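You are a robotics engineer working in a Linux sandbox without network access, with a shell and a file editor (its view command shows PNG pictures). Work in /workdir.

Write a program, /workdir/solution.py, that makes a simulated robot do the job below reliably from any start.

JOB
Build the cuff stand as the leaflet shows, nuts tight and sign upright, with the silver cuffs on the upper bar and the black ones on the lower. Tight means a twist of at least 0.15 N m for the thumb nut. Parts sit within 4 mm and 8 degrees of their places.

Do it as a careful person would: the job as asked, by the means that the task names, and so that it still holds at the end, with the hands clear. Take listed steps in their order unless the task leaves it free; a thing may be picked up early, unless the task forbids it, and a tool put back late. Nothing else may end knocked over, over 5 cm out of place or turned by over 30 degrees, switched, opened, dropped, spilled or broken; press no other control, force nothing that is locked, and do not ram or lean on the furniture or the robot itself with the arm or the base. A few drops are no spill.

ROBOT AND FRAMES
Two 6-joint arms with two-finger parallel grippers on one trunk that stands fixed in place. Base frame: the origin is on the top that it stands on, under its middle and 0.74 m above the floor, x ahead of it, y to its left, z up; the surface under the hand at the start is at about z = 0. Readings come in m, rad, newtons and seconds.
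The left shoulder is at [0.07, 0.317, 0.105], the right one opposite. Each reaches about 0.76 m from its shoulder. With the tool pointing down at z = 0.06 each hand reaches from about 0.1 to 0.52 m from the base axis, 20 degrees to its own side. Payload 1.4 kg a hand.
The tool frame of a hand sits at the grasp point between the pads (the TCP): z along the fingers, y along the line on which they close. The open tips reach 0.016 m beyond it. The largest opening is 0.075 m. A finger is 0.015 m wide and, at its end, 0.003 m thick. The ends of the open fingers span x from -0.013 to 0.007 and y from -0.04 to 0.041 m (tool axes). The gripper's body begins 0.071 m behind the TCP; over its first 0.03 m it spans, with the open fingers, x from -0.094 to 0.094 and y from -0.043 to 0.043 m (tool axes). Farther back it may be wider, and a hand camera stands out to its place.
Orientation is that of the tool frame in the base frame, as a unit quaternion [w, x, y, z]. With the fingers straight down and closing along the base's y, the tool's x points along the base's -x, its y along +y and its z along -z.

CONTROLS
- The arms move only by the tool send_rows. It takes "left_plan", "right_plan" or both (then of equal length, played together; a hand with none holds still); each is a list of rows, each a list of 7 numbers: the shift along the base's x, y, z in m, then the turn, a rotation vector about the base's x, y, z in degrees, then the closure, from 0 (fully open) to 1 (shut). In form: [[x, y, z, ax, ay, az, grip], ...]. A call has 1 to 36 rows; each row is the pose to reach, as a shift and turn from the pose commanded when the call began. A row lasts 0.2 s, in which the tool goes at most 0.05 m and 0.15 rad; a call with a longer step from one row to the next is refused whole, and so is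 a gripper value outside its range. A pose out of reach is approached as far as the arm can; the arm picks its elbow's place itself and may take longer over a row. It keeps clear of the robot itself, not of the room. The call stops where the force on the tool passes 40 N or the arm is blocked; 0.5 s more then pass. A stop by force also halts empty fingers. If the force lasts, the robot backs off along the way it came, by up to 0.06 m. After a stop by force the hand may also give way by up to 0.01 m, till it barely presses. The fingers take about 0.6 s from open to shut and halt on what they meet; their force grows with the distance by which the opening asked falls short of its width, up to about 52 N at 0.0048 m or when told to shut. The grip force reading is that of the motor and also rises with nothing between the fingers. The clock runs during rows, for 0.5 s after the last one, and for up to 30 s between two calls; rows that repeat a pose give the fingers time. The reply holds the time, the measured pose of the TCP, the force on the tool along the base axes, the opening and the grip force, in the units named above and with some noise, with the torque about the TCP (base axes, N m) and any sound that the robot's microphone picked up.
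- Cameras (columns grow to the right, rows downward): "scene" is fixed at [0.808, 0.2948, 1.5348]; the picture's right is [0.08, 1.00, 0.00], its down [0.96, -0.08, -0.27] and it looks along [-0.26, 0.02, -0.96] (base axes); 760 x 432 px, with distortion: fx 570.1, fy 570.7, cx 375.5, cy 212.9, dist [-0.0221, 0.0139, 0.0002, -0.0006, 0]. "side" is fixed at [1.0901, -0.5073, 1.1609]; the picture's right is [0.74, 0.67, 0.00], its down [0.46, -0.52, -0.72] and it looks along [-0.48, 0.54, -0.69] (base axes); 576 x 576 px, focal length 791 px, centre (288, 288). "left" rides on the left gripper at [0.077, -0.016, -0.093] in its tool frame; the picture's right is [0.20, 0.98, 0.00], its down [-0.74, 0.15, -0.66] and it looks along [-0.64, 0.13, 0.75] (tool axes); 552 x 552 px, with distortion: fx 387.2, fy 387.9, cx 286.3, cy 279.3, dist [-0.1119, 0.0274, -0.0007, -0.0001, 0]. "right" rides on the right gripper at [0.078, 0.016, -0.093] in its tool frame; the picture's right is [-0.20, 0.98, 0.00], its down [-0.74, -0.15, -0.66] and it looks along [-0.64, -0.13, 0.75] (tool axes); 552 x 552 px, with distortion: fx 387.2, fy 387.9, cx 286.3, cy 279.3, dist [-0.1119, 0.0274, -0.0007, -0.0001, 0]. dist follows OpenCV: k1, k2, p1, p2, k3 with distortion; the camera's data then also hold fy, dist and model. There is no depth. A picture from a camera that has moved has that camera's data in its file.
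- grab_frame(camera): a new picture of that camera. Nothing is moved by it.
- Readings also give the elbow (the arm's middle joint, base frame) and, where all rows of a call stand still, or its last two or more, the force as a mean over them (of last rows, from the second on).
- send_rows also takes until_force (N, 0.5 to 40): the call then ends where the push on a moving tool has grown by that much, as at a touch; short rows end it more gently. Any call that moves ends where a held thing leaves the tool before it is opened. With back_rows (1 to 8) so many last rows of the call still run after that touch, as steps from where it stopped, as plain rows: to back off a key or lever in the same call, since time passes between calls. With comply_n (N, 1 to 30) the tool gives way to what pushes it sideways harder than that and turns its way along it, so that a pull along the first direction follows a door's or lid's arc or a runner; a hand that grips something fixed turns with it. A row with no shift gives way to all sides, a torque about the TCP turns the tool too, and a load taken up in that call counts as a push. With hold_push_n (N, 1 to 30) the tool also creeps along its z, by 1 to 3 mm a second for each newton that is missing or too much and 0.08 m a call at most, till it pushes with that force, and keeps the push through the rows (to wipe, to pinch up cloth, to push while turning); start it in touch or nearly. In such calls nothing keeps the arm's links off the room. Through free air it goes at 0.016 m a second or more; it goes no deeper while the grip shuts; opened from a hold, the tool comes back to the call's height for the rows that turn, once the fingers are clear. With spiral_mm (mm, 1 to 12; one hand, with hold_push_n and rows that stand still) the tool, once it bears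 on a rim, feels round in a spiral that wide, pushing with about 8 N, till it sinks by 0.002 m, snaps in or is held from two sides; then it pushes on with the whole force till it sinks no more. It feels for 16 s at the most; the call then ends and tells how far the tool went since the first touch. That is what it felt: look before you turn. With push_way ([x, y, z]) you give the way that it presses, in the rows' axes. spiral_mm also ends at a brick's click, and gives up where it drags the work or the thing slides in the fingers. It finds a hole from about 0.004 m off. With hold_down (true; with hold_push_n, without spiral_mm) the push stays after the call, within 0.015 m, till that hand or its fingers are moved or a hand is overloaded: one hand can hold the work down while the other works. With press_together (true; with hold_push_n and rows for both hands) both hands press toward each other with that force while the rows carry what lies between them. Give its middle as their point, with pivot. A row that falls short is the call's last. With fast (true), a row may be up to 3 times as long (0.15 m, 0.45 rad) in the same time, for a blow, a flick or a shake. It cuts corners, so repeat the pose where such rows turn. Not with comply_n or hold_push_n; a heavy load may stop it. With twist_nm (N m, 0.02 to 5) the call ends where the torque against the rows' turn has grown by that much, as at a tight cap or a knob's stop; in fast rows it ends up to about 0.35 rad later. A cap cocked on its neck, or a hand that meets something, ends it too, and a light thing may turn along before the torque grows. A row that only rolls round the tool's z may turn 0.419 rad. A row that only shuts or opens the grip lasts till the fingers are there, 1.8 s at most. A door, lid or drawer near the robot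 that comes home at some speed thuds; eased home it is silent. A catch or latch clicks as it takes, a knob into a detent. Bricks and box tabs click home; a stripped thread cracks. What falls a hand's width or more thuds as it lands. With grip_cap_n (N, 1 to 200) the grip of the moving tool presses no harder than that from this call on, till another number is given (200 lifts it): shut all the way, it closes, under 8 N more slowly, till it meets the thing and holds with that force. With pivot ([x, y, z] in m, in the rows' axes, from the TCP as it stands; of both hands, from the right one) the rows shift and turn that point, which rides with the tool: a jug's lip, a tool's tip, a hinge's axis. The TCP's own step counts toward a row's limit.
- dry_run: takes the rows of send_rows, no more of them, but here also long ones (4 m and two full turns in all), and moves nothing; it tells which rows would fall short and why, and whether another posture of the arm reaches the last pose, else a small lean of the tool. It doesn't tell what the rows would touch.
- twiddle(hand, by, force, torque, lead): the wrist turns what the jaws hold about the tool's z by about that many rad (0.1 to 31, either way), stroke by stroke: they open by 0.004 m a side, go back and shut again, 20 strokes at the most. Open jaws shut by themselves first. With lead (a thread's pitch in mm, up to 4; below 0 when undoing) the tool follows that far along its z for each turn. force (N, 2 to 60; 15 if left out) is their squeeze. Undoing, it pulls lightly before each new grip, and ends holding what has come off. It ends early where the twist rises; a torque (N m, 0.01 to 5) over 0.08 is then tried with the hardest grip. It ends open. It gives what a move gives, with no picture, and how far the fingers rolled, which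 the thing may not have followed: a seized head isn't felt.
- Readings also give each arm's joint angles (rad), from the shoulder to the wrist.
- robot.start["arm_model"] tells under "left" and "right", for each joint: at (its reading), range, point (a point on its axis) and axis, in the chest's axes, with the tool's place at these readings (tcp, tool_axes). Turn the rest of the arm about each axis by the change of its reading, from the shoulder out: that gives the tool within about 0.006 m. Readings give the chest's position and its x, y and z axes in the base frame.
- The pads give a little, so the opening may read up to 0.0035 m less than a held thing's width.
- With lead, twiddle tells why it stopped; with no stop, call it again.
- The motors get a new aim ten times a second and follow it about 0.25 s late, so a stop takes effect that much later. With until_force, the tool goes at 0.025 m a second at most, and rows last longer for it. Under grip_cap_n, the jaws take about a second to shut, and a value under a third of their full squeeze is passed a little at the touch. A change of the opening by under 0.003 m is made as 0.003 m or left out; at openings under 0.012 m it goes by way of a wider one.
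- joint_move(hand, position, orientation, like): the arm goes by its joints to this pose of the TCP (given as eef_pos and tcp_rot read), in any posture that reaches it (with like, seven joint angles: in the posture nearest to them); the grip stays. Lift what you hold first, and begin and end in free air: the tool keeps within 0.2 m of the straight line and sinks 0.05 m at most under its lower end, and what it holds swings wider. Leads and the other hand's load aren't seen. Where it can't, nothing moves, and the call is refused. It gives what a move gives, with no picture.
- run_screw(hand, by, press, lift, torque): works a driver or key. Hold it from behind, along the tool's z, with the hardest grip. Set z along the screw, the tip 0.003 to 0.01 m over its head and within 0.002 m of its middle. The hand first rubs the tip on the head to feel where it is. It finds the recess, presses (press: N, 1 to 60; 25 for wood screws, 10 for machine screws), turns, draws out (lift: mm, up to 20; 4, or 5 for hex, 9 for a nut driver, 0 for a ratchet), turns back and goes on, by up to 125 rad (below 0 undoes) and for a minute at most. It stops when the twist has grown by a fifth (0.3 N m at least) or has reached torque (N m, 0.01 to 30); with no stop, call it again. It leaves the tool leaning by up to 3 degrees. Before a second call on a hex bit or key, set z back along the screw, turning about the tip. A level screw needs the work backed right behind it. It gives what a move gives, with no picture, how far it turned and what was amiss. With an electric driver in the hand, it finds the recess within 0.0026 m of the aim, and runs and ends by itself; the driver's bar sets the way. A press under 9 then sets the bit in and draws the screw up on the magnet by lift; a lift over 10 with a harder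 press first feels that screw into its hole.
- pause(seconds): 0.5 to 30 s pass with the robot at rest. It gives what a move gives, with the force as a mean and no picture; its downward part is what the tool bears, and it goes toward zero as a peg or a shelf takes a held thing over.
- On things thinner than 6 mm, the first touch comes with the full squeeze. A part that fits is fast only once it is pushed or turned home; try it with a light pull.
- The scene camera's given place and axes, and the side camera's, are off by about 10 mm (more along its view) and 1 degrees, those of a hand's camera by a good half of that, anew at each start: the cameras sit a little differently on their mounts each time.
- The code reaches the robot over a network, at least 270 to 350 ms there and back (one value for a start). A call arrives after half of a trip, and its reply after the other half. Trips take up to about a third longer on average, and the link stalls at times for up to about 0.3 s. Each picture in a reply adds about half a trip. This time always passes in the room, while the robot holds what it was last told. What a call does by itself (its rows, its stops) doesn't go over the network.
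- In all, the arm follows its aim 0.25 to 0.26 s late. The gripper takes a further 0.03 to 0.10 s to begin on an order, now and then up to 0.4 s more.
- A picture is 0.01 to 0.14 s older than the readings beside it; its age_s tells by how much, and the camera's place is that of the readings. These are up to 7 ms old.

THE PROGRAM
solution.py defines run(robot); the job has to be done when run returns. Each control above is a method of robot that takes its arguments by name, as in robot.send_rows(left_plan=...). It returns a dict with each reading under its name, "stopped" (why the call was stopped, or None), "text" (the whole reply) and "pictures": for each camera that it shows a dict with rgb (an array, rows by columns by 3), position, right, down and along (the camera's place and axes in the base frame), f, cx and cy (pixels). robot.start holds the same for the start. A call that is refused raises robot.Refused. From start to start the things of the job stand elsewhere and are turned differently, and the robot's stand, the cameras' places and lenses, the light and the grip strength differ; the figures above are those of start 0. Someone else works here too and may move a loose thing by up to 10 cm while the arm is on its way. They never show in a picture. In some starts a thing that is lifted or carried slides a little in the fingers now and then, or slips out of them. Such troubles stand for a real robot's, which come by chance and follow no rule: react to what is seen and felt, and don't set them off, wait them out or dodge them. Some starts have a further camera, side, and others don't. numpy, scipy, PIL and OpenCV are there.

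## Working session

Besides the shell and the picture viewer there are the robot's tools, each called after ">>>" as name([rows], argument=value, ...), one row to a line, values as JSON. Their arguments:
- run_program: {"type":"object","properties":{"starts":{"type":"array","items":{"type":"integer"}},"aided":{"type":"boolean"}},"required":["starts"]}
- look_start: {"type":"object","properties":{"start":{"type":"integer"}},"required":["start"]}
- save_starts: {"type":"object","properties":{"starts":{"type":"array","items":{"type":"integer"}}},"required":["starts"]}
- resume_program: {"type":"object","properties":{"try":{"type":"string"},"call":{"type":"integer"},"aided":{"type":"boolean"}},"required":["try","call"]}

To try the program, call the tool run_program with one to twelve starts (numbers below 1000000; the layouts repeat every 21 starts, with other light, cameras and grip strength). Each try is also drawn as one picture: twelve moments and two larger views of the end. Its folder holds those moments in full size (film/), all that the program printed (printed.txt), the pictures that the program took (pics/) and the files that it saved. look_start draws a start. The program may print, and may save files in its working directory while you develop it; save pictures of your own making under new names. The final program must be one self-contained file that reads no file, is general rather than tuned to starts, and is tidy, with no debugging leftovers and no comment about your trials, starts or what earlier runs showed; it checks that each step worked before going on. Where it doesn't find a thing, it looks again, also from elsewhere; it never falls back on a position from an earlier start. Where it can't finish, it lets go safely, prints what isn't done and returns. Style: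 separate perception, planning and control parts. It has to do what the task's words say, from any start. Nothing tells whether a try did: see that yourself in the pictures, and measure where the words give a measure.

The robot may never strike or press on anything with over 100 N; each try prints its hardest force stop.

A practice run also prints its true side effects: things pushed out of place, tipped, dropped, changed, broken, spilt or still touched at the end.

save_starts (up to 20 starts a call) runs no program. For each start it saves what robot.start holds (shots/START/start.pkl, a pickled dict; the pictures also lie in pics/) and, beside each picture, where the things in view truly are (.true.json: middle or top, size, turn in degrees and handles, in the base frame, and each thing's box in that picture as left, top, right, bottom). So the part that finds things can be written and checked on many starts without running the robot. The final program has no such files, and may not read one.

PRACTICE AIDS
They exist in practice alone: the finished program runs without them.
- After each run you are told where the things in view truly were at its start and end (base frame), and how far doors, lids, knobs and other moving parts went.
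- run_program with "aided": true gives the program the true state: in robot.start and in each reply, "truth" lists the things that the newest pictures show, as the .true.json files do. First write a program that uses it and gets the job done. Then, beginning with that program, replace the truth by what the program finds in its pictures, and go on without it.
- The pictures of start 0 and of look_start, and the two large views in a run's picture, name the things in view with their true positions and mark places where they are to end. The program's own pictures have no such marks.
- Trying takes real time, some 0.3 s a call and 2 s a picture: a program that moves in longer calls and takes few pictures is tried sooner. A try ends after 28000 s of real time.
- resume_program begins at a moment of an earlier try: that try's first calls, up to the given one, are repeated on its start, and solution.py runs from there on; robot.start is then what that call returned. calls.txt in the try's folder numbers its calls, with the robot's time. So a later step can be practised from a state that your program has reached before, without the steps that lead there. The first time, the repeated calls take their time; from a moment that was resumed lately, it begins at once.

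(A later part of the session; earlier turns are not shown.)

```bash
cd /workdir && cat src/d_parts.py src/c_vision.py
```

```text
from b_arm import *  # dev


# ----------------------------------------------------------------------------------------------
# The parts: their shapes (mm), how they may be held, and where the leaflet puts them
# ----------------------------------------------------------------------------------------------

BOARD_TOP = 0.009
BASE_HEIGHT = 0.026
SLOT_Y, SLOT_DEPTH, SHORT_Y, TALL_Y, HOLE = -63.2, 10, -22.2, 51.95, 14.95
SHORT_BODY, TALL_BODY, TENON, SPIGOT, STUD = 60, 145, 19, 46, 10
BAR_LENGTH, BAR_WIDTH, NUT_HEIGHT, THREAD, PITCH = 228, 46, 12.2, 6.5, 1
CUFF_LENGTH, CUFF_WIDTH, CUFF_BORE, CUFF_GAP, CUFF_PLACE = 45, 65, 59, 24 * DEG, 56


def turns(axes, angles):
    """A stack of poses, turned about the axes by the angles."""
    T = np.tile(np.eye(4), (len(angles), 1, 1))
    T[:, :3, :3] = Rotation.from_rotvec(np.asarray(axes) * np.asarray(angles)[:, None]).as_matrix()
    return T


def shifts(x=0.0, y=0.0, z=0.0):
    """A stack of poses, shifted by so many mm."""
    offsets = np.stack(np.broadcast_arrays(x, y, z), axis=-1) * MM
    T = np.tile(np.eye(4), offsets.shape[:-1] + (1, 1))
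    T[..., :3, 3] = offsets
    return T


def pinch(random, count, tilt, depths):
    """Tool poses that pinch the origin along y from above, tilted about y by up to so many degrees."""
    depth = random.uniform(*depths, count)
    return (turns(Z, np.pi * random.integers(2, size=count)) @ turns(Y, random.uniform(-tilt, tilt, count) * DEG)
            @ turn(Y, np.pi) @ shifts(x=4.5 - 0.42 * depth, z=-depth))


def dip(tilt, offset):
    """The tool's pose, tilted by so many degrees, with the fingertips' corners offset mm from the origin."""
    return shift(x=-offset * MM) @ turn(Y, (180 - tilt) * DEG) @ shift(x=-0.007, z=-0.0155)


class Kind:
    """A sort of part. Its z is up once it is fitted."""
    weight = 0.0
    squeeze = 30
    flat = False                # whether the pads hold it by flat faces
    blur = spread(0.15, 0.1)    # the least error of its pose in one picture
    play = spread(0.5, 2)       # how loosely it sits at its place
    twins = [pose()]            # the turns that leave it the same
    rest = None                 # its pose when it lies on a level top at the origin
    stances = [pose()]          # from there, the poses that look alike from afar

    def grasps(self, random, count):
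        """Tool poses in the part's axes, the width held, and how much each is to be avoided."""
        raise NotImplementedError


class Board(Kind):
    shape = Shape([box(840, 340, (-9, 0))], spacing=8)


class Holder(Kind):
    shape = Shape([box(60, 40, (0, 14))])
    rest = pose()


class Base(Kind):
    shape = Shape([box(200, 156, (-26, 0))], rectangle(0, SHORT_Y, HOLE, HOLE, 0) + rectangle(0, TALL_Y, HOLE, HOLE, 0)
                  + rectangle(0, SLOT_Y, 82, 4.2, 0), 3)
    balls = np.array([(x, y, -24, 2) for x in np.linspace(-98, 98, 13) for y in np.linspace(-76, 76, 10)]) * MM
    weight, squeeze = 0.75, 200
    blur = spread(0.1, 0.03)
    rest = shift(z=BASE_HEIGHT)
    stances = [pose(), turn(Z, np.pi)]
    hole_grasps = [(shift(y=(SHORT_Y + TALL_Y) / 2 * MM) @ turn(Z, side) @ dip(tilt, offset), cost)
                   for tilt, offset, cost in ((38, 1, 0), (28, 3, 1), (18, 4.5, 2.5)) for side in (0, np.pi)]
    hooks = [shift(y=SHORT_Y * MM) @ turn(Z, k * np.pi / 2) @ dip(38, 1) for k in range(4)]


class Sign(Kind):
    shape = Shape([box(80, 3, 45.3, 0.9)])
    balls = np.array([(x, 0, z, 2) for x in np.linspace(-38, 38, 9) for z in (-20.5, -10, 0, 10, 20.5)]) * MM
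    twins = [pose(), turn(Z, np.pi)]
    weight, flat = 0.015, True
    play = spread((0.7, 1, 0.3), (3, 0.3, 0.6))

    def grasps(self, random, count):
        x, z = random.uniform(-25, 25, count), random.uniform(3, 14, count)
        G = shifts(x=x, z=z) @ pinch(random, count, 60, (4, 9))
        return G, np.full(count, 3 * MM), (x / 25) ** 2 + 1 + G[:, 2, 2]


class Post(Kind):
    twins = [turn(Z, k * np.pi / 2) for k in range(4)]
    squeeze, flat = 200, True
    play = spread(0.3, 2)

    def __init__(self, body):
        self.body, top = body, body + SPIGOT
        self.shape = Shape([prism(4, [(-TENON, 11.5), (2.85 - TENON, 14.1), (0, 14.1)]), box(20, 20, (0, body), 1.05),
                            prism(4, [(body, 10.05), (top - 5, 10.05), (top, 5.5)]),
                            prism(16, [(top, 5.4), (top + STUD - 0.8, 5.4), (top + STUD, 4)])], spacing=1.2)
        self.balls = np.array([(0, 0, z, 10 if 10 <= z <= body - 10 else 7)
                               for z in range(7 - TENON, top + STUD, 8)]) * MM
        self.weight = 0.03 + 0.0003 * body
        self.rest = shift(z=0.01) @ turn(Y, np.pi / 2) @ shift(z=-body / 2 * MM)

    def grasps(self, random, count):
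        z = random.uniform(12, self.body - 7, count)
        G = (shifts(z=z) @ turns(Z, np.pi / 2 * random.integers(4, size=count)) @ turn(Y, np.pi / 2)
             @ pinch(random, count, 50, (6, 11)))
        return G, np.full(count, 20 * MM), ((z - 45) / 30) ** 2


class Bar(Kind):
    shape = Shape([box(34, BAR_WIDTH, BAR_WIDTH, 1.3), prism(48, [(-114, 33), (-106.2, 45), (106.2, 45), (114, 33)], 0)],
                  rectangle(0, 0, 11.3, 11.3, 23) + rectangle(0, 0, 11.3, 11.3, -23, -1))
    balls = np.array([(x, 0, 0, 23) for x in np.linspace(-95, 95, 15)]) * MM
    twins = [pose(), turn(Z, np.pi), turn(X, np.pi), turn(Y, np.pi)]
    weight, squeeze = 0.15, 50
    play = spread(0.5, (1, 1, 4))
    rest = shift(z=0.023)
    stances = list(turns(X, np.array([0, -40, 40, 90]) * DEG))

    def grasps(self, random, count):
        on_block = random.random(count) < 0.4
        x = np.where(on_block, random.uniform(-5, 5, count), random.choice([-1, 1], count) * random.uniform(29, 40, count))
        roll = np.where(on_block, np.pi / 2 * random.integers(4, size=count), random.uniform(-np.pi, np.pi, count))
        G = (shifts(x=x) @ turns(X, roll) @ shifts(z=on_block * random.uniform(0, 12, count))
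             @ pinch(random, count, 42, (2, 10)))
        return G, np.full(count, BAR_WIDTH * MM), (x / 30) ** 2


class Nut(Kind):
    shape = Shape([prism(24, [(-6.1, 23.7), (6.1, 23.7)])], circle(6.55, 6.1) + circle(6.55, -6.1, -1), 1.5)
    balls = np.array([(6 * np.cos(a), 6 * np.sin(a), 0, 6) for a in np.arange(6) * np.pi / 3]) * MM
    twins = [turn(Z, k * np.pi / 12) @ flip for flip in (pose(), turn(X, np.pi)) for k in range(24)]
    weight = 0.04
    play = spread((0.4, 0.4, 0.8), (1, 1, 0.1))
    rest = shift(z=0.006)

    def grasps(self, random, count):
        G = (turns(X, np.pi * random.integers(2, size=count)) @ turns(Z, random.uniform(0, np.pi, count))
             @ shifts(z=random.uniform(1, 3, count)) @ pinch(random, count, 42, (8, 12)))
        return G, np.full(count, 24 * MM), 0 * G[:, 0, 0]


class Cuff(Kind):
    twins = [pose(), turn(Z, np.pi)]
    weight, squeeze = 0.06, 25
    blur = spread(0.8, 1)
    play = spread((2, 1.5, 0.7), (4, 2, 2))
    rest = shift(z=CUFF_WIDTH / 2 * np.cos(CUFF_GAP) * MM)
    stances = list(turns(Z, np.array([0, -30, 30, -60, 60, 90]) * DEG))

    def __init__(self):
        self.shape = Ring(CUFF_LENGTH - 1, CUFF_WIDTH, CUFF_BORE, CUFF_GAP)
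        self.balls = np.array([(*(x * X + (CUFF_WIDTH + CUFF_BORE) / 4 * way), 1.5)
                               for x in (-21, 0, 21) for way in self.shape.ways]) * MM

    def grasps(self, random, count):
        by_rims = random.random(count) < 0.5
        x = random.uniform(-8, 8, count)
        across = shifts(x=x) @ turns(X, random.uniform(-40, 40, count) * DEG) @ pinch(random, count, 80, (3, 9))
        rims = (turns(X, random.uniform(-100, 100, count) * DEG) @ shifts(z=(CUFF_WIDTH + CUFF_BORE) / 4)
                @ turn(Z, np.pi / 2) @ pinch(random, count, 25, (8, 10)))
        return (np.where(by_rims[:, None, None], rims, across), np.where(by_rims, CUFF_LENGTH, CUFF_WIDTH) * MM,
                np.where(by_rims, 1.0, (x / 12) ** 2))


BOARD, HOLDER, BASE, SIGN, BAR, NUT = Board(), Holder(), Base(), Sign(), Bar(), Nut()
SHORT_POST, TALL_POST, SILVER_CUFF, BLACK_CUFF = Post(SHORT_BODY), Post(TALL_BODY), Cuff(), Cuff()

STOCK = [('base', BASE), ('bar', BAR), ('bar', BAR), ('tall post', TALL_POST), ('short post', SHORT_POST),
         ('black cuff', BLACK_CUFF), ('black cuff', BLACK_CUFF), ('silver cuff', SILVER_CUFF),
         ('silver cuff', SILVER_CUFF), ("sign's holder", HOLDER), ('nut', NUT), ('nut', NUT)]

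Step = namedtuple('Step', 'name kind seat way')


def from_above(travel, y=0.0, z=0.0):
    """A way down onto a place: well over it, just before the parts meet, half on, home."""
    return shifts(y=y, z=z + np.array([travel + 14, travel + 3, travel / 2, 0]))


def onto_stud(body):
    """A nut's way down to the start of the thread, and a first turn on it."""
    way = from_above(STUD - THREAD, z=body + BAR_WIDTH + THREAD + NUT_HEIGHT / 2)
    return np.concatenate([way, way[-1] @ turns(Z, np.array([-20, -40, -60]) * DEG)])


def from_end(side):
    """A cuff's way along a bar: off its end, just before it, half on, at its place, hanging."""
    clear = (BAR_LENGTH + CUFF_LENGTH) / 2
    return shifts(x=side * np.array([clear + 20, clear + 6, clear - 40, CUFF_PLACE, CUFF_PLACE]),
                  z=np.array([0, 0, 0, 0, (BAR_WIDTH - CUFF_BORE) / 2]))


INTO_HOLDER = from_above(9, z=27.5)
LEAFLET = [
    Step('sign', SIGN, 'base', from_above(SLOT_DEPTH, SLOT_Y, 22.5 - SLOT_DEPTH)),
    Step('short post', SHORT_POST, 'base', from_above(TENON, SHORT_Y)),
    Step('tall post', TALL_POST, 'base', from_above(TENON, TALL_Y)),
    Step('lower bar', BAR, 'short post', from_above(SPIGOT + STUD, z=SHORT_BODY + BAR_WIDTH / 2)),
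    Step('upper bar', BAR, 'tall post', from_above(SPIGOT + STUD, z=TALL_BODY + BAR_WIDTH / 2)),
    Step('lower nut', NUT, 'short post', onto_stud(SHORT_BODY)),
    Step('upper nut', NUT, 'tall post', onto_stud(TALL_BODY)),
    Step('first silver cuff', SILVER_CUFF, 'upper bar', from_end(1)),
    Step('second silver cuff', SILVER_CUFF, 'upper bar', from_end(-1)),
    Step('first black cuff', BLACK_CUFF, 'lower bar', from_end(1)),
    Step('second black cuff', BLACK_CUFF, 'lower bar', from_end(-1)),
]
from d_parts import *  # dev


# ----------------------------------------------------------------------------------------------
# Perception: pictures, and matching a shape's edges to them
# ----------------------------------------------------------------------------------------------

def sample(image, pixels):
    """The image's values at fractional pixels."""
    flat = np.float32(pixels).reshape(-1, 2)
    count = len(flat)
    grid = np.resize(flat, (count // 1000 + 1, 1000, 2))
    values = cv2.remap(image, grid, None, cv2.INTER_LINEAR, borderMode=cv2.BORDER_REPLICATE)
    return values.reshape(-1, *image.shape[2:])[:count].reshape(*np.shape(pixels)[:-1], *image.shape[2:])


class Picture:
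    DIRECTIONS, GAMMA = 12, 2.2

    def __init__(self, data):
        self.data, self.rgb = data, np.float32(data['rgb'])
        self.size = np.array(self.rgb.shape[1::-1])
        self.focal = np.array([data['f'], data.get('fy', data['f'])])
        self.centre = np.array([data['cx'], data['cy']])
        self.lens = np.array(data.get('dist', np.zeros(5)), float)
        axes = np.array([data['right'], data['down'], data['along']]).T
        self.given_pose = pose(data['position'], Rotation.from_matrix(axes).as_matrix())
        smooth = cv2.GaussianBlur(self.rgb, (0, 0), 0.8)
        red, green, blue = np.moveaxis(smooth, 2, 0)
        total = red + green + blue + 60
        self.tones = np.dstack([np.sqrt(total / 100), 3 * (red - green) / total,
                                1.5 * (red + green - 2 * blue) / total])
        self.slopes = [cv2.Scharr(self.tones, -1, 1 - k, k, scale=1 / 32) for k in (0, 1)]
        self.light = cv2.GaussianBlur((self.rgb / 255) ** self.GAMMA, (0, 0), 0.6)
        self.edge_maps = {}

    def beads(self):
        """The picture at half its size, bright where it shows a fine pattern and dark elsewhere."""
        disc = cv2.getStructuringElement(cv2.MORPH_ELLIPSE, (9, 9))
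        grey = cv2.GaussianBlur(np.sqrt(self.rgb.mean(2) / 255), (0, 0), 0.6)
        fine = cv2.morphologyEx(grey, cv2.MORPH_CLOSE, disc) - cv2.morphologyEx(grey, cv2.MORPH_OPEN, disc)
        fine = cv2.morphologyEx(cv2.morphologyEx(fine, cv2.MORPH_CLOSE, disc), cv2.MORPH_OPEN, disc)
        return self.shrunk(0.5, np.dstack([150 + 100 * np.clip(fine / 0.05 - 0.6, 0, 1)] * 3))

    def shrunk(self, scale, rgb):
        """A smaller picture of the same camera, made from an image of this one's size."""
        (f, fy), (cx, cy) = self.focal * scale, (self.centre + 0.5) * scale - 0.5
        rgb = cv2.resize(rgb, None, fx=scale, fy=scale, interpolation=cv2.INTER_AREA)
        return Picture({**self.data, 'rgb': rgb, 'f': f, 'fy': fy, 'cx': cx, 'cy': cy})

    def project(self, points):
        """Pixels of points that are given in the camera's axes."""
        flat = points[..., :2] / np.maximum(points[..., 2:], 1e-3)
        x, y = flat[..., :1], flat[..., 1:]
        k1, k2, p1, p2, k3 = self.lens
        r2 = np.minimum(x * x + y * y, 1.6)
        skew = np.clip(2 * (p1 * y + p2 * x), -0.01, 0.01)
        bent = flat * (1 + r2 * (k1 + r2 * (k2 + r2 * k3)) + skew) + r2 * np.array([p2, p1])
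        return bent * self.focal + self.centre

    def rays(self, pixels):
        matrix = np.array([[self.focal[0], 0, self.centre[0]], [0, self.focal[1], self.centre[1]], [0, 0, 1]])
        flat = cv2.undistortPoints(np.reshape(pixels, (-1, 1, 2)).astype(float), matrix, self.lens)[:, 0]
        return np.c_[flat, np.ones(len(flat))]

    def contains(self, pixels, border=4):
        return ((pixels > border) & (pixels < self.size - 1 - border)).all(-1)

    def edge_map(self, reach):
        """For each edge direction, how near (within about reach pixels) a clear edge is: 0 to 1."""
        if reach not in self.edge_maps:
            if reach == 1:
                maps = self._thin_edges()
            else:
                maps = self.edge_map(reach // 2)
                kernel = cv2.getStructuringElement(cv2.MORPH_ELLIPSE, (reach // 2 * 2 + 1,) * 2)
                maps = [cv2.blur(cv2.dilate(m, kernel), kernel.shape) for m in maps]
            self.edge_maps[reach] = np.array(maps)
        return self.edge_maps[reach]

    def _thin_edges(self):
        gx, gy = self.slopes
        along, across = (gx * gx - gy * gy).sum(2), 2 * (gx * gy).sum(2)
        strength = np.sqrt(np.hypot(along, across))
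        angle = np.arctan2(across, along) / 2
        grid, step = np.float32(np.mgrid[:self.size[1], :self.size[0]][::-1]), (np.cos(angle), np.sin(angle))
        beside = [cv2.remap(strength, *(grid + k * np.array(step)), cv2.INTER_LINEAR) for k in (-1, 1)]
        floor = np.median(strength)
        clear = np.maximum(strength - 1.5 * floor, 0)
        clear = clear / (clear + 0.015) * (strength >= np.maximum(*beside))
        maps = [clear * np.maximum(np.cos(2 * (angle - k * np.pi / self.DIRECTIONS)), 0) ** 4
                for k in range(self.DIRECTIONS)]
        return [np.minimum(2 * cv2.GaussianBlur(np.float32(m), (0, 0), 0.9), 1) for m in maps]

    def edges_across(self, pixels, normals, reach):
        """Offset along each normal to the likeliest edge, and that edge's clearness from 0 to 1."""
        steps = np.arange(-reach - 1, reach + 1.01, 0.5)
        tangents = normals[:, ::-1] * [1, -1]
        line = pixels[:, None] + steps[:, None] * normals[:, None]
        gx, gy = (np.mean([sample(g, line + k * tangents[:, None]) for k in (-1.2, 0, 1.2)], axis=0)
                  for g in self.slopes)
        across = np.linalg.norm(gx * normals[:, :1, None] + gy * normals[:, 1:, None], axis=2)
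        along = np.linalg.norm(gx * tangents[:, :1, None] + gy * tangents[:, 1:, None], axis=2)
        before, middle, after = across[:, :-2], across[:, 1:-1], across[:, 2:]
        clear = np.maximum(middle - 1.5 * along[:, 1:-1] - 0.003, 0) * ((middle >= before) & (middle > after))
        clear = clear / (clear + 0.015)
        best = (clear * np.exp(-0.5 * (steps[1:-1] / (0.7 * reach)) ** 2)).argmax(1)
        return self._settle(pixels, normals, tangents, steps[best + 1]), clear[np.arange(len(best)), best]

    def _settle(self, pixels, normals, tangents, offsets):
        """Moves each offset to where the light changes fastest; blur does not shift that place."""
        steps = np.arange(-2.5, 2.6, 0.5)
        line = pixels[:, None] + (offsets[:, None] + steps)[..., None] * normals[:, None]
        light = np.mean([sample(self.light, line + k * tangents[:, None]) for k in (-1.2, 0, 1.2)], axis=0)
        change = np.linalg.norm(light[:, 2:] - light[:, :-2], axis=2)
        change = np.maximum(change - 0.6 * change[:, 2:-2].max(1, keepdims=True), 0) + 1e-9
        return offsets + change @ steps[1:-1] / change.sum(1)


class Sight:
    """The edge points of a shape that show in a picture when the shape is at T (camera's axes)."""

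    def __init__(self, picture, shape, T, screens):
        self.picture = picture
        shown = shape.seen_from(inverse(T)[:3, 3])
        points = carry(T, shape.points[shown])
        keep = (points[:, 2] > 0.02) & picture.contains(picture.project(points))
        for screen, S, margin in screens:
            back = inverse(S)
            keep[keep] = ~screen.blocks(carry(back, points[keep]), back[:3, 3], margin)
        shown = shown[keep]
        self.points, self.tangents = shape.points[shown], shape.tangents[shown]
        self.outward = (shape.left[shown] + shape.right[shown]) / 2
        self.move(T)

    def move(self, T):
        """Pixels, edge normals and the pixels' change with a small motion of the shape."""
        project = self.picture.project
        points = carry(T, self.points)
        self.pixels = project(points)
        gain = np.stack([(project(points + 1e-5 * axis) - self.pixels) / 1e-5 for axis in T[:3, :3].T], axis=2)
        along = np.einsum('nij,nj->ni', gain, self.tangents)
        self.normals = unit(along[:, ::-1] * [1, -1])
        self.weights = np.linalg.norm(along, axis=1) * points[:, 2] / self.picture.focal[0]
        self.gains = np.concatenate([gain, np.cross(self.points[:, None], gain)], axis=2)

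    def doubt(self, covariance):
        """How many pixels the edges may be off."""
        return np.sqrt(np.einsum('nij,jk,nik->n', self.gains, covariance, self.gains).mean())


class Match:
    """A shape's pose in the camera's axes, what the picture tells about it, and how well it fits."""

    def __init__(self, T, information=None, share=0.0, count=0):
        self.T, self.share, self.count = T, share, count
        self.information = np.zeros((6, 6)) if information is None else information


def search_edges(picture, shape, T, covariance, screens, random):
    """Coarse search: the few poses within the covariance whose edges lie best on the picture's."""
    sight = Sight(picture, shape, T, screens)
    if len(sight.points) < 8 or sight.doubt(covariance) < 1.5:
        return [T]
    pick = random.permutation(len(sight.points))[:160]
    points, normals, weights = sight.points[pick], sight.normals[pick], sight.weights[pick]
    layer = np.round(np.arctan2(normals[:, 1], normals[:, 0]) / np.pi * picture.DIRECTIONS).astype(int)
    layer %= picture.DIRECTIONS
    weights = weights / np.sqrt(np.bincount(layer // 2)[layer // 2])
    root = np.linalg.cholesky(covariance + 1e-14 * np.eye(6))
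    doubt = sight.doubt(covariance)

    def scores(draws, reach):
        motions = draws @ root.T
        turned = np.einsum('kij,nj->kni', Rotation.from_rotvec(motions[:, 3:]).as_matrix(), points)
        pixels = picture.project(carry(T, turned + motions[:, None, :3]))
        u, v = np.moveaxis(np.clip(np.round(pixels), 0, picture.size - 1).astype(int), 2, 0)
        hits = np.where(picture.contains(pixels, 0), picture.edge_map(reach)[layer, v, u], 0.2)
        return hits @ weights / weights.sum() - 0.004 * (draws ** 2).sum(1)

    reaches = [r for r in (16, 8, 4, 2, 1) if r <= max(doubt / 1.5, 2)]
    draws = 1.3 * random.standard_normal((1500, 6))
    flat = sight.gains[pick].reshape(-1, 6) @ root
    for reach in reaches:
        stride = np.linalg.cholesky(np.linalg.inv(np.eye(6) * 3 + flat.T @ flat / len(pick) / (0.5 * reach) ** 2))
        for _ in range(3):
            best = distinct(draws[np.argsort(-scores(draws, reach))], flat[::8], 0.6 * reach, 20)
            draws = np.vstack([best, np.repeat(best, 25, 0) + random.standard_normal((25 * len(best), 6)) @ stride.T])
    best = distinct(draws[np.argsort(-scores(draws, 1))], flat[::8], 2.0, 3)
    return [nudged(T, root @ draw) for draw in best]


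def distinct(draws, gains, gap, count):
    """The first draws that differ from one another by gap pixels."""
    places = draws[:400] @ gains.T
    free, chosen = np.ones(len(places), bool), []
    while free.any() and len(chosen) < count:
        chosen.append(free.argmax())
        free &= ((places - places[chosen[-1]]) ** 2).mean(1) > gap ** 2
    return draws[chosen]


def refine_edges(picture, shape, T, expected, covariance, screens):
    """Fine fit of the edges, starting at T and held lightly to the expected pose.

    A seventh unknown lets the shape swell, so that its apparent size does not count for too much."""
    prior = np.diag(np.r_[np.zeros(6), shape.swell ** -2])
    prior[:6, :6] = np.linalg.inv(covariance + 1e-14 * np.eye(6))
    for step, reach in enumerate((4, 3, 3, 2, 2, 2)):
        if step % 2 == 0:
            sight = Sight(picture, shape, T, screens)
            if len(sight.points) < 8:
                return Match(expected)
        offsets, clear = picture.edges_across(sight.pixels, sight.normals, round(reach * shape.roughness))
        gains = np.einsum('ni,nij->nj', sight.normals, sight.gains)
        gains = np.c_[gains, (gains[:, :3] * sight.outward).sum(1)]
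        worth = sight.weights * min(1.0, 25 / sight.weights.sum()) / (0.6 * shape.roughness) ** 2
        motion, pull = np.zeros(7), prior @ np.r_[motion_between(T, expected), 0]
        for _ in range(4):
            weights = worth * clear / (1 + ((offsets - gains @ motion) / (0.3 * reach * shape.roughness)) ** 2) ** 2
            information = (gains.T * weights) @ gains
            motion = np.linalg.solve(information + prior, gains.T @ (weights * offsets) + pull)
        T = nudged(T, motion)
        sight.move(T)
    hits = np.minimum(clear / 0.4, 1) * np.exp(-0.5 * ((offsets - gains @ motion) / shape.roughness) ** 2)
    shared = information[:6, 6]
    information = information[:6, :6] - np.outer(shared, shared) / (information + prior)[6, 6]
    return Match(T, information, hits @ sight.weights / sight.weights.sum(), len(hits))


def match_edges(picture, shape, expected, covariance, screens=()):
    picture = picture.beads if isinstance(shape, Ring) else picture
    random = np.random.default_rng(0)
    prior = np.linalg.inv(covariance + 1e-14 * np.eye(6))

    def merit(match):
        off = motion_between(expected, match.T)
        return match.share - 0.004 * off @ prior @ off

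    starts = search_edges(picture, shape, expected, covariance, screens, random)
    return max((refine_edges(picture, shape, T, expected, covariance, screens) for T in starts), key=merit)
```

```bash
cd /workdir && cat src/e_belief.py src/e2_eyes.py src/e3_finding.py
```

```text
from c_vision import *  # dev


# ----------------------------------------------------------------------------------------------
# Perception: one Kalman filter over the arm's errors, the cameras' places and the things' poses
# ----------------------------------------------------------------------------------------------

def adjoint(T):
    """Carries a small motion from a pose's own axes to those that the pose is given in."""
    A = np.kron(np.eye(2), T[:3, :3])
    A[:3, 3:] = np.cross(T[:3, 3], T[:3, :3].T).T
    return A


def level_spread(T, shifts_mm, turns_deg):
    """Like spread, but given along the world's axes for a thing at T."""
    A = np.kron(np.eye(2), T[:3, :3].T)
    return A @ spread(shifts_mm, turns_deg) @ A.T


class Frame:
    """A pose, with its small motion for a change in each of the filter's unknowns."""

    def __init__(self, T, gain):
        self.T, self.gain = T, gain

    def __matmul__(self, other):
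        T, gain = (other.T, other.gain) if isinstance(other, Frame) else (other, 0)
        return Frame(self.T @ T, adjoint(inverse(T)) @ self.gain + gain)

    def inverse(self):
        return Frame(inverse(self.T), -adjoint(self.T) @ self.gain)


MISSING, SIGHTED, SURE = range(3)

LEAFLET_CORNER = Shape([box((-200, 0), 600, (0, 300))], spacing=500)
TRUNK = Shape([prism(12, [(0, 100), (90, 100)]), prism(12, [(0, 50), (900, 50)])], spacing=500)
FOOT_PLATE = Shape([box((-40, 45), 204, (0, 8)), prism(12, [(0, 100), (60, 100)])], spacing=500)
OTHER_ARM = Shape([box((-110, 400), 150, (-300, 130))], spacing=500)


class Body:
    """Something with a pose of its own, which is given in its parent's axes or the world's."""

    def __init__(self, name, kind, slot):
        self.name, self.kind, self.slot = name, kind, slot
        self.T = self.parent = self.sighting = None
        self.state = MISSING

    @property
    def placed(self):
        return self.T is not None and (self.parent is None or self.parent.slot is None or self.parent.placed)


class Belief:
    OFFSET_DOUBT = np.array([1.5, 1.5, 1.5, 2.5, 2.5, 2.5]) * DEG
    FLEX = np.array([0, 0.05, 0.05, 0.4, 0.4, 0.4]) * DEG
    PLAY = np.array([0, 0, 0, 0.1, 0.1, 0.1]) * DEG
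    WOBBLE = np.array([0.08, 0.05, 0.06, 0.12, 0.12, 0.12]) * DEG

    def __init__(self, arm, posture, other_hand):
        self.arm, self.posture, self.opening, self.load = arm, posture, FULL_OPENING, 0.0
        self.other_hand = other_hand
        self.errors = np.array([np.zeros(6), self.FLEX, self.PLAY, np.zeros(6)])
        self.P = np.diag(np.r_[self.OFFSET_DOUBT, 0.7 * self.FLEX, 0.8 * self.PLAY, self.WOBBLE] ** 2)
        self.bodies = []
        self.hand = Body('hand', None, None)
        self.foot, self.camera, self.scene = self.add('foot'), self.add('hand camera'), self.add('scene camera')
        self.board, self.sign = self.add('board', BOARD), self.add('sign', SIGN)
        self.stock = [self.add(name, kind) for name, kind in STOCK]
        self.base, self.holder = (next(body for body in self.stock if body.kind is kind) for kind in (BASE, HOLDER))
        self.place(self.foot, pose(arm.foot), spread((8, 5, 3), (0.5, 0.8, 0.3)))
        self.place(self.camera, CAMERA_MOUNT, spread((3, 4, 5.5), 0.4), self.hand)
        self.place(self.sign, INTO_HOLDER[-1], spread((2, 0.7, 0.4), (2, 0.3, 0.5)), self.holder)

    def add(self, name, kind=None):
        body = Body(name, kind, slice(len(self.P), len(self.P) + 6))
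        self.P = np.pad(self.P, (0, 6))
        self.bodies.append(body)
        return body

    def things(self):
        return [body for body in self.bodies if body.kind and body.placed]

    def fixtures(self):
        """Shapes and poses of what is to be kept clear of besides: the leaflet behind the board, and the robot."""
        placed = [(TRUNK, pose()), (FOOT_PLATE, pose(self.arm.foot)), (OTHER_ARM, self.other_hand)]
        if self.board.T is not None:
            corners = carry(self.board.T, BOARD.shape.corners)
            rear, edge = corners[:, 0].min(), max(corners[:, 1].mean() + 0.03, self.arm.foot[1] + 0.1)
            placed.append((LEAFLET_CORNER, shift(rear - 0.01, edge + 0.3) @ turn(Y, -27 * DEG)))
        return placed

    def place(self, body, T, covariance, parent=None, state=SURE):
        """Forgets all about the body and starts from this pose."""
        body.T, body.parent, body.state, body.sighting = T, parent, state, None
        self.P[body.slot], self.P[:, body.slot] = 0, 0
        self.loosen(body, covariance)

    def loosen(self, body, covariance):
        self.P[body.slot, body.slot] += covariance

    def attach(self, body, parent, stance=pose()):
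        """From now on the body moves with that parent, or with nothing; it may be given another stance."""
        frame = (self.frame(body) if parent is None else self.between(parent, body)) @ stance
        change = np.eye(len(self.P))
        change[body.slot] = frame.gain
        self.P = change @ self.P @ change.T
        body.T, body.parent = frame.T, parent

    def arrive(self, posture):
        """A new reading of the joints; the more a joint has turned, the less its wobble is known."""
        turned = np.abs(posture - self.posture)
        kept = np.r_[np.ones(18), np.exp(-turned / 0.05 - turned.max() / 0.3), np.ones(len(self.P) - 24)]
        self.P *= np.outer(kept, kept)
        self.P[18:24, 18:24] += np.diag(self.WOBBLE ** 2 * (1 - kept[18:24] ** 2))
        self.errors[3] *= kept[18:24]
        self.posture = posture

    def _error_terms(self, postures):
        torques = self.arm.weight_torques(postures, self.load)
        return np.stack([np.ones_like(torques), torques, np.tanh(torques / 0.05), np.ones_like(torques)], axis=-2)

    def true_postures(self, readings):
        return readings + (self._error_terms(readings) * self.errors).sum(-2)

    def readings_for(self, postures):
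        guess = 2 * postures - self.true_postures(postures)
        return guess + postures - self.true_postures(guess)

    @property
    def stand(self):
        """Carries the arm's own axes to the world's."""
        return self.foot.T @ pose(-self.arm.foot)

    def frame(self, body):
        gain = np.zeros((6, len(self.P)))
        if body is self.hand:
            tools = self.arm.forward(self.true_postures(self.posture) + 1e-5 * np.eye(7, 6, -1))
            joints = np.array([motion_between(tools[0], T) / 1e-5 for T in tools[1:]]).T
            gain[:, :24] = np.hstack([joints * terms for terms in self._error_terms(self.posture)])
            return self.frame(self.foot) @ pose(-self.arm.foot) @ Frame(tools[0], gain)
        gain[:, body.slot] = np.eye(6)
        own = Frame(body.T, gain)
        return own if body.parent is None else self.frame(body.parent) @ own

    def between(self, origin, body):
        return self.frame(origin).inverse() @ self.frame(body)

    def where(self, body):
        if body is self.hand:
            return self.stand @ self.arm.forward(self.true_postures(self.posture))
        return body.T if body.parent is None else self.where(body.parent) @ body.T

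    def doubt(self, frame):
        return frame.gain @ self.P @ frame.gain.T

    def spot_doubt(self, body, origin=None):
        """How far the body's origin may be off, in the world or from another body."""
        frame = self.frame(body) if origin is None else self.between(origin, body)
        return np.sqrt(np.trace(self.doubt(frame)[:3, :3]))

    def observe(self, frame, T, information):
        """Takes in that the frame is at T, as surely as the information matrix says."""
        weight = information @ np.linalg.inv(np.eye(6) + self.doubt(frame) @ information)
        blend_in = self.P @ frame.gain.T @ weight
        change = blend_in @ motion_between(frame.T, T)
        self.P = self.P - blend_in @ frame.gain @ self.P
        self.P = (self.P + self.P.T) / 2
        self.errors += change[:24].reshape(4, 6)
        for body in self.bodies:
            if body.T is not None:
                body.T = nudged(body.T, change[body.slot])
from e_belief import *  # dev


# ----------------------------------------------------------------------------------------------
# Perception: what the hand camera tells about things whose places are roughly known
# ----------------------------------------------------------------------------------------------

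def plausible(expected, T, covariance):
    off = motion_between(expected, T)
    return off @ np.linalg.solve(covariance, off) < 20


def floored(information, covariance):
    """The information that is left when a further error is reckoned with."""
    return information @ np.linalg.inv(np.eye(6) + covariance @ information)


class Eyes:
    def __init__(self, robot, belief):
        self.robot, self.belief = robot, belief
        self.picture = self.hand = self.fingers = None

    def snap(self):
        belief = self.belief
        self.picture = Picture(self.robot.grab_frame(camera='left')['pictures']['left'])
        belief.arrive(belief.arm.backward(self.picture.given_pose @ inverse(CAMERA_MOUNT)))
        self.hand, self.fingers = hand_shape(belief.opening)

    def screens(self, body):
        """What may hide the body, in the camera's axes."""
        belief = self.belief
        eye = inverse(belief.where(belief.camera))
        others = [(other.kind.shape, eye @ belief.where(other), 0.7 * MM) for other in belief.things()
                  if other is not body and other.kind is not BOARD]
        return [(self.hand, inverse(belief.camera.T), 0.8 * MM), *others]

    def share_in_view(self, body):
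        """How much of the body's edges should show in the picture."""
        T, shape = self.belief.between(self.belief.camera, body).T, body.kind.shape
        if not self.picture.contains(self.picture.project(carry(T, shape.points))).any():
            return 0.0
        shown = len(Sight(self.picture, shape, T, self.screens(body)).points)
        return shown / max(len(shape.seen_from(inverse(T)[:3, 3])), 1)

    def see_fingers(self):
        frame = self.belief.between(self.belief.camera, self.belief.hand)
        match = match_edges(self.picture, self.fingers, frame.T, self.belief.doubt(frame) + spread(0.3, 0.1))
        note('fingers', match, frame)  # dev
        if match.share > 0.6:
            self.belief.observe(frame, match.T, floored(match.information, spread(0.1, 0.03)))

    def see(self, body, slack=None):
        """Whether the body shows about where it is believed to be; if so, the belief is sharpened.

        Slack is the covariance of a move that it may have made since it was last seen."""
        belief, kind, screens = self.belief, body.kind, self.screens(body)
        frame = belief.between(belief.camera, body)
        doubt = 2 * belief.doubt(frame) + spread(0.5, 0.2)
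        match, moved = match_edges(self.picture, kind.shape, frame.T, doubt, screens), 0
        if slack is not None:
            other = match_edges(self.picture, kind.shape, frame.T, doubt + slack, screens)
            off = motion_between(frame.T, other.T)
            surprise = off @ floored(other.information, doubt) @ off
            if surprise > 12 and (other.share > match.share + 0.04 or not plausible(frame.T, match.T, doubt)):
                note('(tight)', match, frame)  # dev
                match, moved = other, slack
        seen = match.share > 0.55 and match.count > 15 and plausible(frame.T, match.T, doubt + moved)
        note(body.name, match, frame, seen, belief)  # dev
        if seen:
            blur = kind.blur + (spread(0.3, 0.8) if body.parent is belief.hand else 0)
            belief.loosen(body, moved)
            belief.observe(frame, match.T, floored(match.information, blur))
        return seen

    def see_lying(self, body):
        """The same for a loose thing, which may lie tilted on an edge."""
        return self.see(body, level_spread(self.belief.where(body), (4, 4, 7), (14, 14, 6)))

    def recognise(self, body):
        """The same for a thing that was only sighted from afar, and may lie in any of its stances."""
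        belief, kind, screens = self.belief, body.kind, self.screens(body)

        def merit(k):
            frame = belief.between(belief.camera, body) @ kind.stances[k]
            slack = level_spread(belief.where(body) @ kind.stances[k], (2, 2, 4), (7, 7, 2))
            match = match_edges(self.picture, kind.shape, frame.T, 2 * belief.doubt(frame) + slack, screens)
            note('(stance %d)' % k, match, frame)  # dev
            off = motion_between(frame.T, match.T)[3:]
            return match.share - 0.15 * np.linalg.norm(off) - 0.01 * (k > 0)

        if len(kind.stances) > 1 and not any(other.parent is body for other in belief.things()):
            belief.attach(body, body.parent, kind.stances[max(range(len(kind.stances)), key=merit)])
        return self.see_lying(body)


def note(name, match, frame, seen=None, belief=None):  # dev
    K = np.repeat([1000, 57.3], 3)  # dev
    print('      see', name, seen, 'share %.2f n %d' % (match.share, match.count), 'off', np.round(motion_between(frame.T, match.T) * K, 1), '' if belief is None else 'sd %s' % np.round(np.sqrt(np.diag(belief.doubt(frame))) * K, 1))  # dev
from e2_eyes import *  # dev


# ----------------------------------------------------------------------------------------------
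# Perception: finding things anywhere on the table by their colours, in a picture from above
# ----------------------------------------------------------------------------------------------

# Brightness, redness and yellowness against the board's (logarithms), and how much each varies.
MATERIALS = {
    'board': ((-0.1, 0.0, 0.0), (0.3, 0.045, 0.05)),
    'pale wood': ((0.05, 0.19, 0.16), (0.25, 0.05, 0.06)),
    'dark wood': ((-0.35, 0.4, 0.2), (0.3, 0.07, 0.08)),
    'velvet': ((-0.47, 0.88, -0.2), (0.4, 0.2, 0.13)),
    'brass': ((-0.15, 0.23, 0.54), (0.45, 0.06, 0.14)),
    'glare': ((0.6, 0.08, 0.1), (0.15, 0.07, 0.2)),
    'black': ((-0.8, 0.1, -0.02), (0.25, 0.05, 0.06)),
    'silver': ((-0.1, 0.1, -0.01), (0.25, 0.04, 0.06)),
}
GLOSSY = ('brass', 'pale wood')

# How a kind looks from above as it lies. Patches are (material, weight, x range, y range in mm) at that height;
# the look repeats after period degrees, tells the turn to within doubt degrees, and a clear score is not chance.
Look = namedtuple('Look', 'height period doubt clear patches')


def post_look(body):
    half = body / 2
    return Look(0.018, 360, 4, 0.66, [('dark wood', 1, (-half, half), (-9, 9)),
                                      ('brass', 0.5, (half + 2, half + SPIGOT + 4), (-4, 4))])


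LOOKS = {
    BASE: Look(0.026, 180, 2.5, 0.66, [('dark wood', 1, (-99, 99), (-77, 77))]),
    BAR: Look(0.03, 180, 3, 0.66, [('velvet', 1, (-112, -19), (-22, 22)), ('velvet', 1, (19, 112), (-22, 22)),
                                   ('dark wood', 0.3, (-15, 15), (-22, 22))]),
    TALL_POST: post_look(TALL_BODY),
    SHORT_POST: post_look(SHORT_BODY),
    BLACK_CUFF: Look(0.04, 180, 12, 0.5, [('black', 1, (-22, 22), (-31, 31))]),
    SILVER_CUFF: Look(0.04, 180, 12, 0.45, [('silver', 1, (-22, 22), (-31, 31))]),
    HOLDER: Look(0.014, 180, 8, 0.33, [('pale wood', 1, (-29, 29), (-19, 19))]),
    NUT: Look(0.012, 1, 0.1, 0.5, [('brass', 1, (-10, 10), (-10, 10))]),
}
Find = namedtuple('Find', 'score T')


class Overview:
    """A picture, laid out as a map of the table that tells of each spot what it seems made of."""
    CELL, CORNER, CELLS = 0.0025, np.array([0.0, -0.3]), (310, 530)

    def __init__(self, picture, camera):
        self.camera = camera
        self.picture = picture.shrunk(min(1.0, camera[2, 3] / picture.focal[0] / 0.002), picture.rgb)
        red, green, blue = np.moveaxis(np.log(cv2.GaussianBlur(self.picture.rgb, (0, 0), 1.0) + 8), 2, 0)
        self.tones = np.dstack([(red + green + blue) / 3, red - green, green - blue])
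        self.open = np.ones(red.shape, np.float32)
        self.spots = self.CORNER + self.CELL * np.moveaxis(np.indices(self.CELLS), 0, 2)
        self.shares = {}

    def pixels(self, points):
        return self.picture.project(carry(inverse(self.camera), points))

    def plan(self, image, z):
        """An image of the picture's size as a map of the level z, with zeros out of view."""
        pixels = self.pixels(np.dstack([self.spots, np.full(self.CELLS, z)]))
        return np.float32(sample(image, pixels) * self.picture.contains(pixels, 0))

    def stencil(self, xs, ys, yaw, radius, grow=0):
        """How much of each cell about the origin a turned rectangle (mm) covers."""
        cell = self.CELL / MM
        u, v = np.indices((2 * int(radius / cell) + 1,) * 2) - int(radius / cell)
        x, y = cell * (u * np.cos(yaw) + v * np.sin(yaw)), cell * (v * np.cos(yaw) - u * np.sin(yaw))
        inside = np.min([x - xs[0], xs[1] - x, y - ys[0], ys[1] - y], axis=0) + grow
        return np.float32(np.clip(inside / cell + 0.5, 0, 1))

    def peak(self, scores, yaws):
        k, i, j = np.unravel_index(scores.argmax(), scores.shape)
        return Find(scores[k, i, j], shift(*self.spots[i, j]) @ turn(Z, yaws[k]))

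    def find_board(self):
        """The rectangle that is greenest against its surroundings."""
        seen, redness = self.plan(self.open, BOARD_TOP), self.plan(self.tones[..., 1], BOARD_TOP)
        least = np.percentile(redness[seen > 0.5], 8)
        green = np.float32(np.clip(1 - (redness - least) / 0.07, -1, 1) * seen)
        yaws, scores = np.arange(75, 105.1, 0.75) * DEG, []
        for yaw in yaws:
            inner, outer = (self.stencil((-414, 414), (-164, 164), yaw, 490, grow) for grow in (0, 25))
            rim = outer - inner
            scores.append(cv2.filter2D(green, -1, inner / inner.sum() - rim / rim.sum(), borderType=cv2.BORDER_CONSTANT))
        best = self.peak(np.array(scores) / 2, yaws)
        return best._replace(T=shift(z=BOARD_TOP) @ best.T)

    def hide(self, outlines, margin=0.0):
        """Leaves out of account what lies within each set of points."""
        for points in outlines:
            ahead = carry(inverse(self.camera), points)
            if (ahead[:, 2] > 0.02).all():
                hull = cv2.convexHull(np.int32(np.round(self.picture.project(ahead))))
                cv2.fillConvexPoly(self.open, hull, 0)
                cv2.polylines(self.open, [hull], True, 0, 1 + round(2 * margin * self.picture.focal[0] / ahead[:, 2].mean()))

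    def sort_colours(self, board):
        """Tells the materials apart by their colours against the board's; False if too little of it shows."""
        spots = self.pixels(carry(board, np.mgrid[-0.4:0.4:0.01, -0.15:0.15:0.01, :1].reshape(3, -1).T))
        spots = spots[self.picture.contains(spots) & (sample(self.open, spots) > 0.5)]
        if len(spots) < 60:
            return False
        tones = sample(self.tones, spots)
        tones = self.tones - np.median(tones[tones[:, 1] < np.percentile(tones[:, 1], 15) + 0.05], axis=0)
        grey = np.log(self.picture.rgb.mean(2) + 8)
        grain = np.sqrt(cv2.GaussianBlur((grey - cv2.GaussianBlur(grey, (0, 0), 1.3)) ** 2, (0, 0), 1.5))
        likely = {name: (1 + (((tones - mean) / deviation) ** 2).sum(2) / 6) ** -4.5
                  for name, (mean, deviation) in MATERIALS.items()}
        total = sum(likely.values()) + 0.01
        self.shares = {name: np.float32((likely[name] + (name in GLOSSY) * likely['glare']) / total) for name in likely}
        for name in ('black', 'silver'):
            self.shares[name] *= np.clip(grain / 0.06 - 0.7, 0, 1)
        return True

    def scores(self, kind, yaws):
        """For each turn and spot, how well the kind's patches are filled, less what spills round them."""
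        look = LOOKS[kind]
        radius = max(np.hypot(np.abs(xs).max(), np.abs(ys).max()) for _, _, xs, ys in look.patches) + 14
        weight = sum(patch[1] for patch in look.patches)
        scores = np.zeros((len(yaws), *self.CELLS), np.float32)
        for material in sorted({patch[0] for patch in look.patches}):
            plan = self.plan(self.shares[material] * self.open, BOARD_TOP + look.height)
            patches = [patch[1:] for patch in look.patches if patch[0] == material]
            for k, yaw in enumerate(yaws):
                inner, near, far = ([self.stencil(xs, ys, yaw, radius, grow) for _, xs, ys in patches]
                                    for grow in (0, 3, 12))
                rim = np.max(far, axis=0) - np.max(near, axis=0)
                kernel = sum(share * (area / area.sum() - rim / rim.sum()) for (share, _, _), area in zip(patches, inner))
                scores[k] += cv2.filter2D(plan, -1, kernel / weight, borderType=cv2.BORDER_CONSTANT)
        return scores

    def find(self, kind, board, shunned):
        """The likeliest pose of such a thing on or beside the board, away from the shunned places."""
        yaws = np.arange(0, LOOKS[kind].period, 5 if kind.shape.radius > 0.1 else 10) * DEG
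        beyond = -0.015 if kind is HOLDER else 0.13  # the holder has the table's colour
        allowed = (np.abs((self.spots - board[:2, 3]) @ board[:2, :2]) < BOARD.shape.corners.max(0)[:2] + beyond).all(2)
        for place in shunned:
            allowed &= np.linalg.norm(self.spots - place[:2], axis=2) > 0.02
        score, T = self.peak(self.scores(kind, yaws) * allowed, yaws)
        return Find(score, shift(z=BOARD_TOP) @ T @ kind.rest)

    def find_again(self, kind, T):
        """The best find close to a pose, or None if a thing there would be partly hidden."""
        pixels = self.pixels(carry(T, kind.shape.points))
        if (sample(self.open, pixels) * self.picture.contains(pixels)).mean() < 0.97:
            return None
        lying = T @ inverse(kind.rest)
        yaws = [heading(lying[:3, 0])]
        near = np.linalg.norm(self.spots - lying[:2, 3], axis=2) < 0.03
        score, T = self.peak(np.where(near, self.scores(kind, yaws), -1), yaws)
        return Find(score, shift(z=BOARD_TOP) @ T @ kind.rest)


class Scout:
    """Keeps stock of the loose things, with the scene camera and the hand camera."""
    BALL = unit(np.array(list(itertools.product((-1, 0, 1), repeat=3))))

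    def __init__(self, robot, belief):
        self.robot, self.belief = robot, belief
        self.mistakes = []
        belief.place(belief.scene, Picture(robot.start['pictures']['scene']).given_pose, spread((8, 8, 12), 0.8))

    def scene_picture(self):
        return Picture(self.robot.grab_frame(camera='scene')['pictures']['scene'])

    def overview(self, picture, camera, leave_out):
        """The picture's map without the robot and the bodies to leave out; None if it shows too little."""
        belief = self.belief
        view = Overview(picture, belief.where(camera))
        links, thick = belief.arm.link_balls(belief.true_postures(belief.posture))
        hand = carry(belief.where(belief.hand), np.vstack([PALM_BALLS[:, :3], opened_fingers(belief.opening)]))
        centres, radii = np.vstack([carry(belief.stand, links), hand]), np.r_[thick, PALM_BALLS[:, 3], FINGER_BALLS[:, 3]]
        view.hide(centres[:, None] + radii[:, None, None] * self.BALL, 0.012 if camera is belief.scene else 0.003)
        if belief.board.state == MISSING:
            board = view.find_board()
            note_find('board', board)  # dev
            if board.score < 0.3:
                return None
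            self.sight(belief.board, board.T, camera, 1)
        view.hide(carry(T, solid.corners) for shape, T in belief.fixtures() for solid in shape.solids)
        for body in leave_out:
            self.hide(view, body)
        return view if view.sort_colours(belief.board.T) else None

    def hide(self, view, body):
        view.hide([carry(self.belief.where(body), solid.corners) for solid in body.kind.shape.solids], 0.003)

    def sight(self, body, T, camera, turn_doubt):
        """Takes in that the camera shows the body lying at T, which is as uncertain as the camera's own place."""
        belief = self.belief
        belief.place(body, T, level_spread(T, (100, 100, 0.3), (0.25, 0.25, turn_doubt)), state=SIGHTED)
        frame = belief.between(camera, body)
        ray, information = unit(inverse(frame.T)[:3, 3]), np.zeros((6, 6))
        information[:3, :3] = (np.eye(3) - np.outer(ray, ray)) / 0.004 ** 2
        belief.observe(frame, frame.T, information)

    def missing(self):
        return [body for body in self.belief.stock if body.state == MISSING]

    def search(self, picture, camera, strictness=1.0):
        """Looks in the picture for each thing that is missing."""
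        belief = self.belief
        known = [body for body in belief.things() if body.state != MISSING and body is not belief.board]
        view = self.overview(picture, camera, known) if self.missing() else None
        for body in self.missing() if view else []:
            look = LOOKS[body.kind]
            find = view.find(body.kind, belief.board.T, [place for kind, place in self.mistakes if kind is body.kind])
            note_find(body.name, find)  # dev
            if find.score > strictness * look.clear:
                self.sight(body, find.T, camera, look.doubt)
                self.hide(view, body)

    def give_up_on(self, body):
        """The body is not where it was thought to be. Only the base, with all on it, is still kept clear of."""
        belief = self.belief
        self.mistakes.append((body.kind, belief.where(body)[:3, 3]))
        belief.attach(body, None)
        body.state, body.T = MISSING, body.T if body is belief.base else None

    def notice_moves(self):
        """Looks with the scene camera whether loose things have been moved, and if so, where to."""
        belief, picture, moved = self.belief, self.scene_picture(), []
        riders = [body for body in belief.things() if body.parent not in (None, belief.holder)]
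        view = self.overview(picture, belief.scene, riders)
        for body in belief.stock if view else []:
            find = body.state == SURE and body.parent is None and view.find_again(body.kind, body.T)
            if find:
                before, body.sighting = body.sighting or Find(LOOKS[body.kind].clear, body.T), find
                if find.score < 0.6 * before.score or np.linalg.norm((find.T - before.T)[:2, 3]) > 0.013:
                    print('   MOVED?', body.name, round(before.score, 2), round(find.score, 2), (find.T - before.T)[:2, 3] * 1000)  # dev
                    body.state, self.mistakes = MISSING, []
                    moved.append(body)
        if moved:
            self.search(picture, belief.scene)
        for body in moved:
            body.state = SIGHTED


def note_find(name, find):  # dev
    print('      find', name, '%.2f' % find.score, np.round(find.T[:2, 3], 3), round(heading(find.T[:3, 0]) / DEG))  # dev
```

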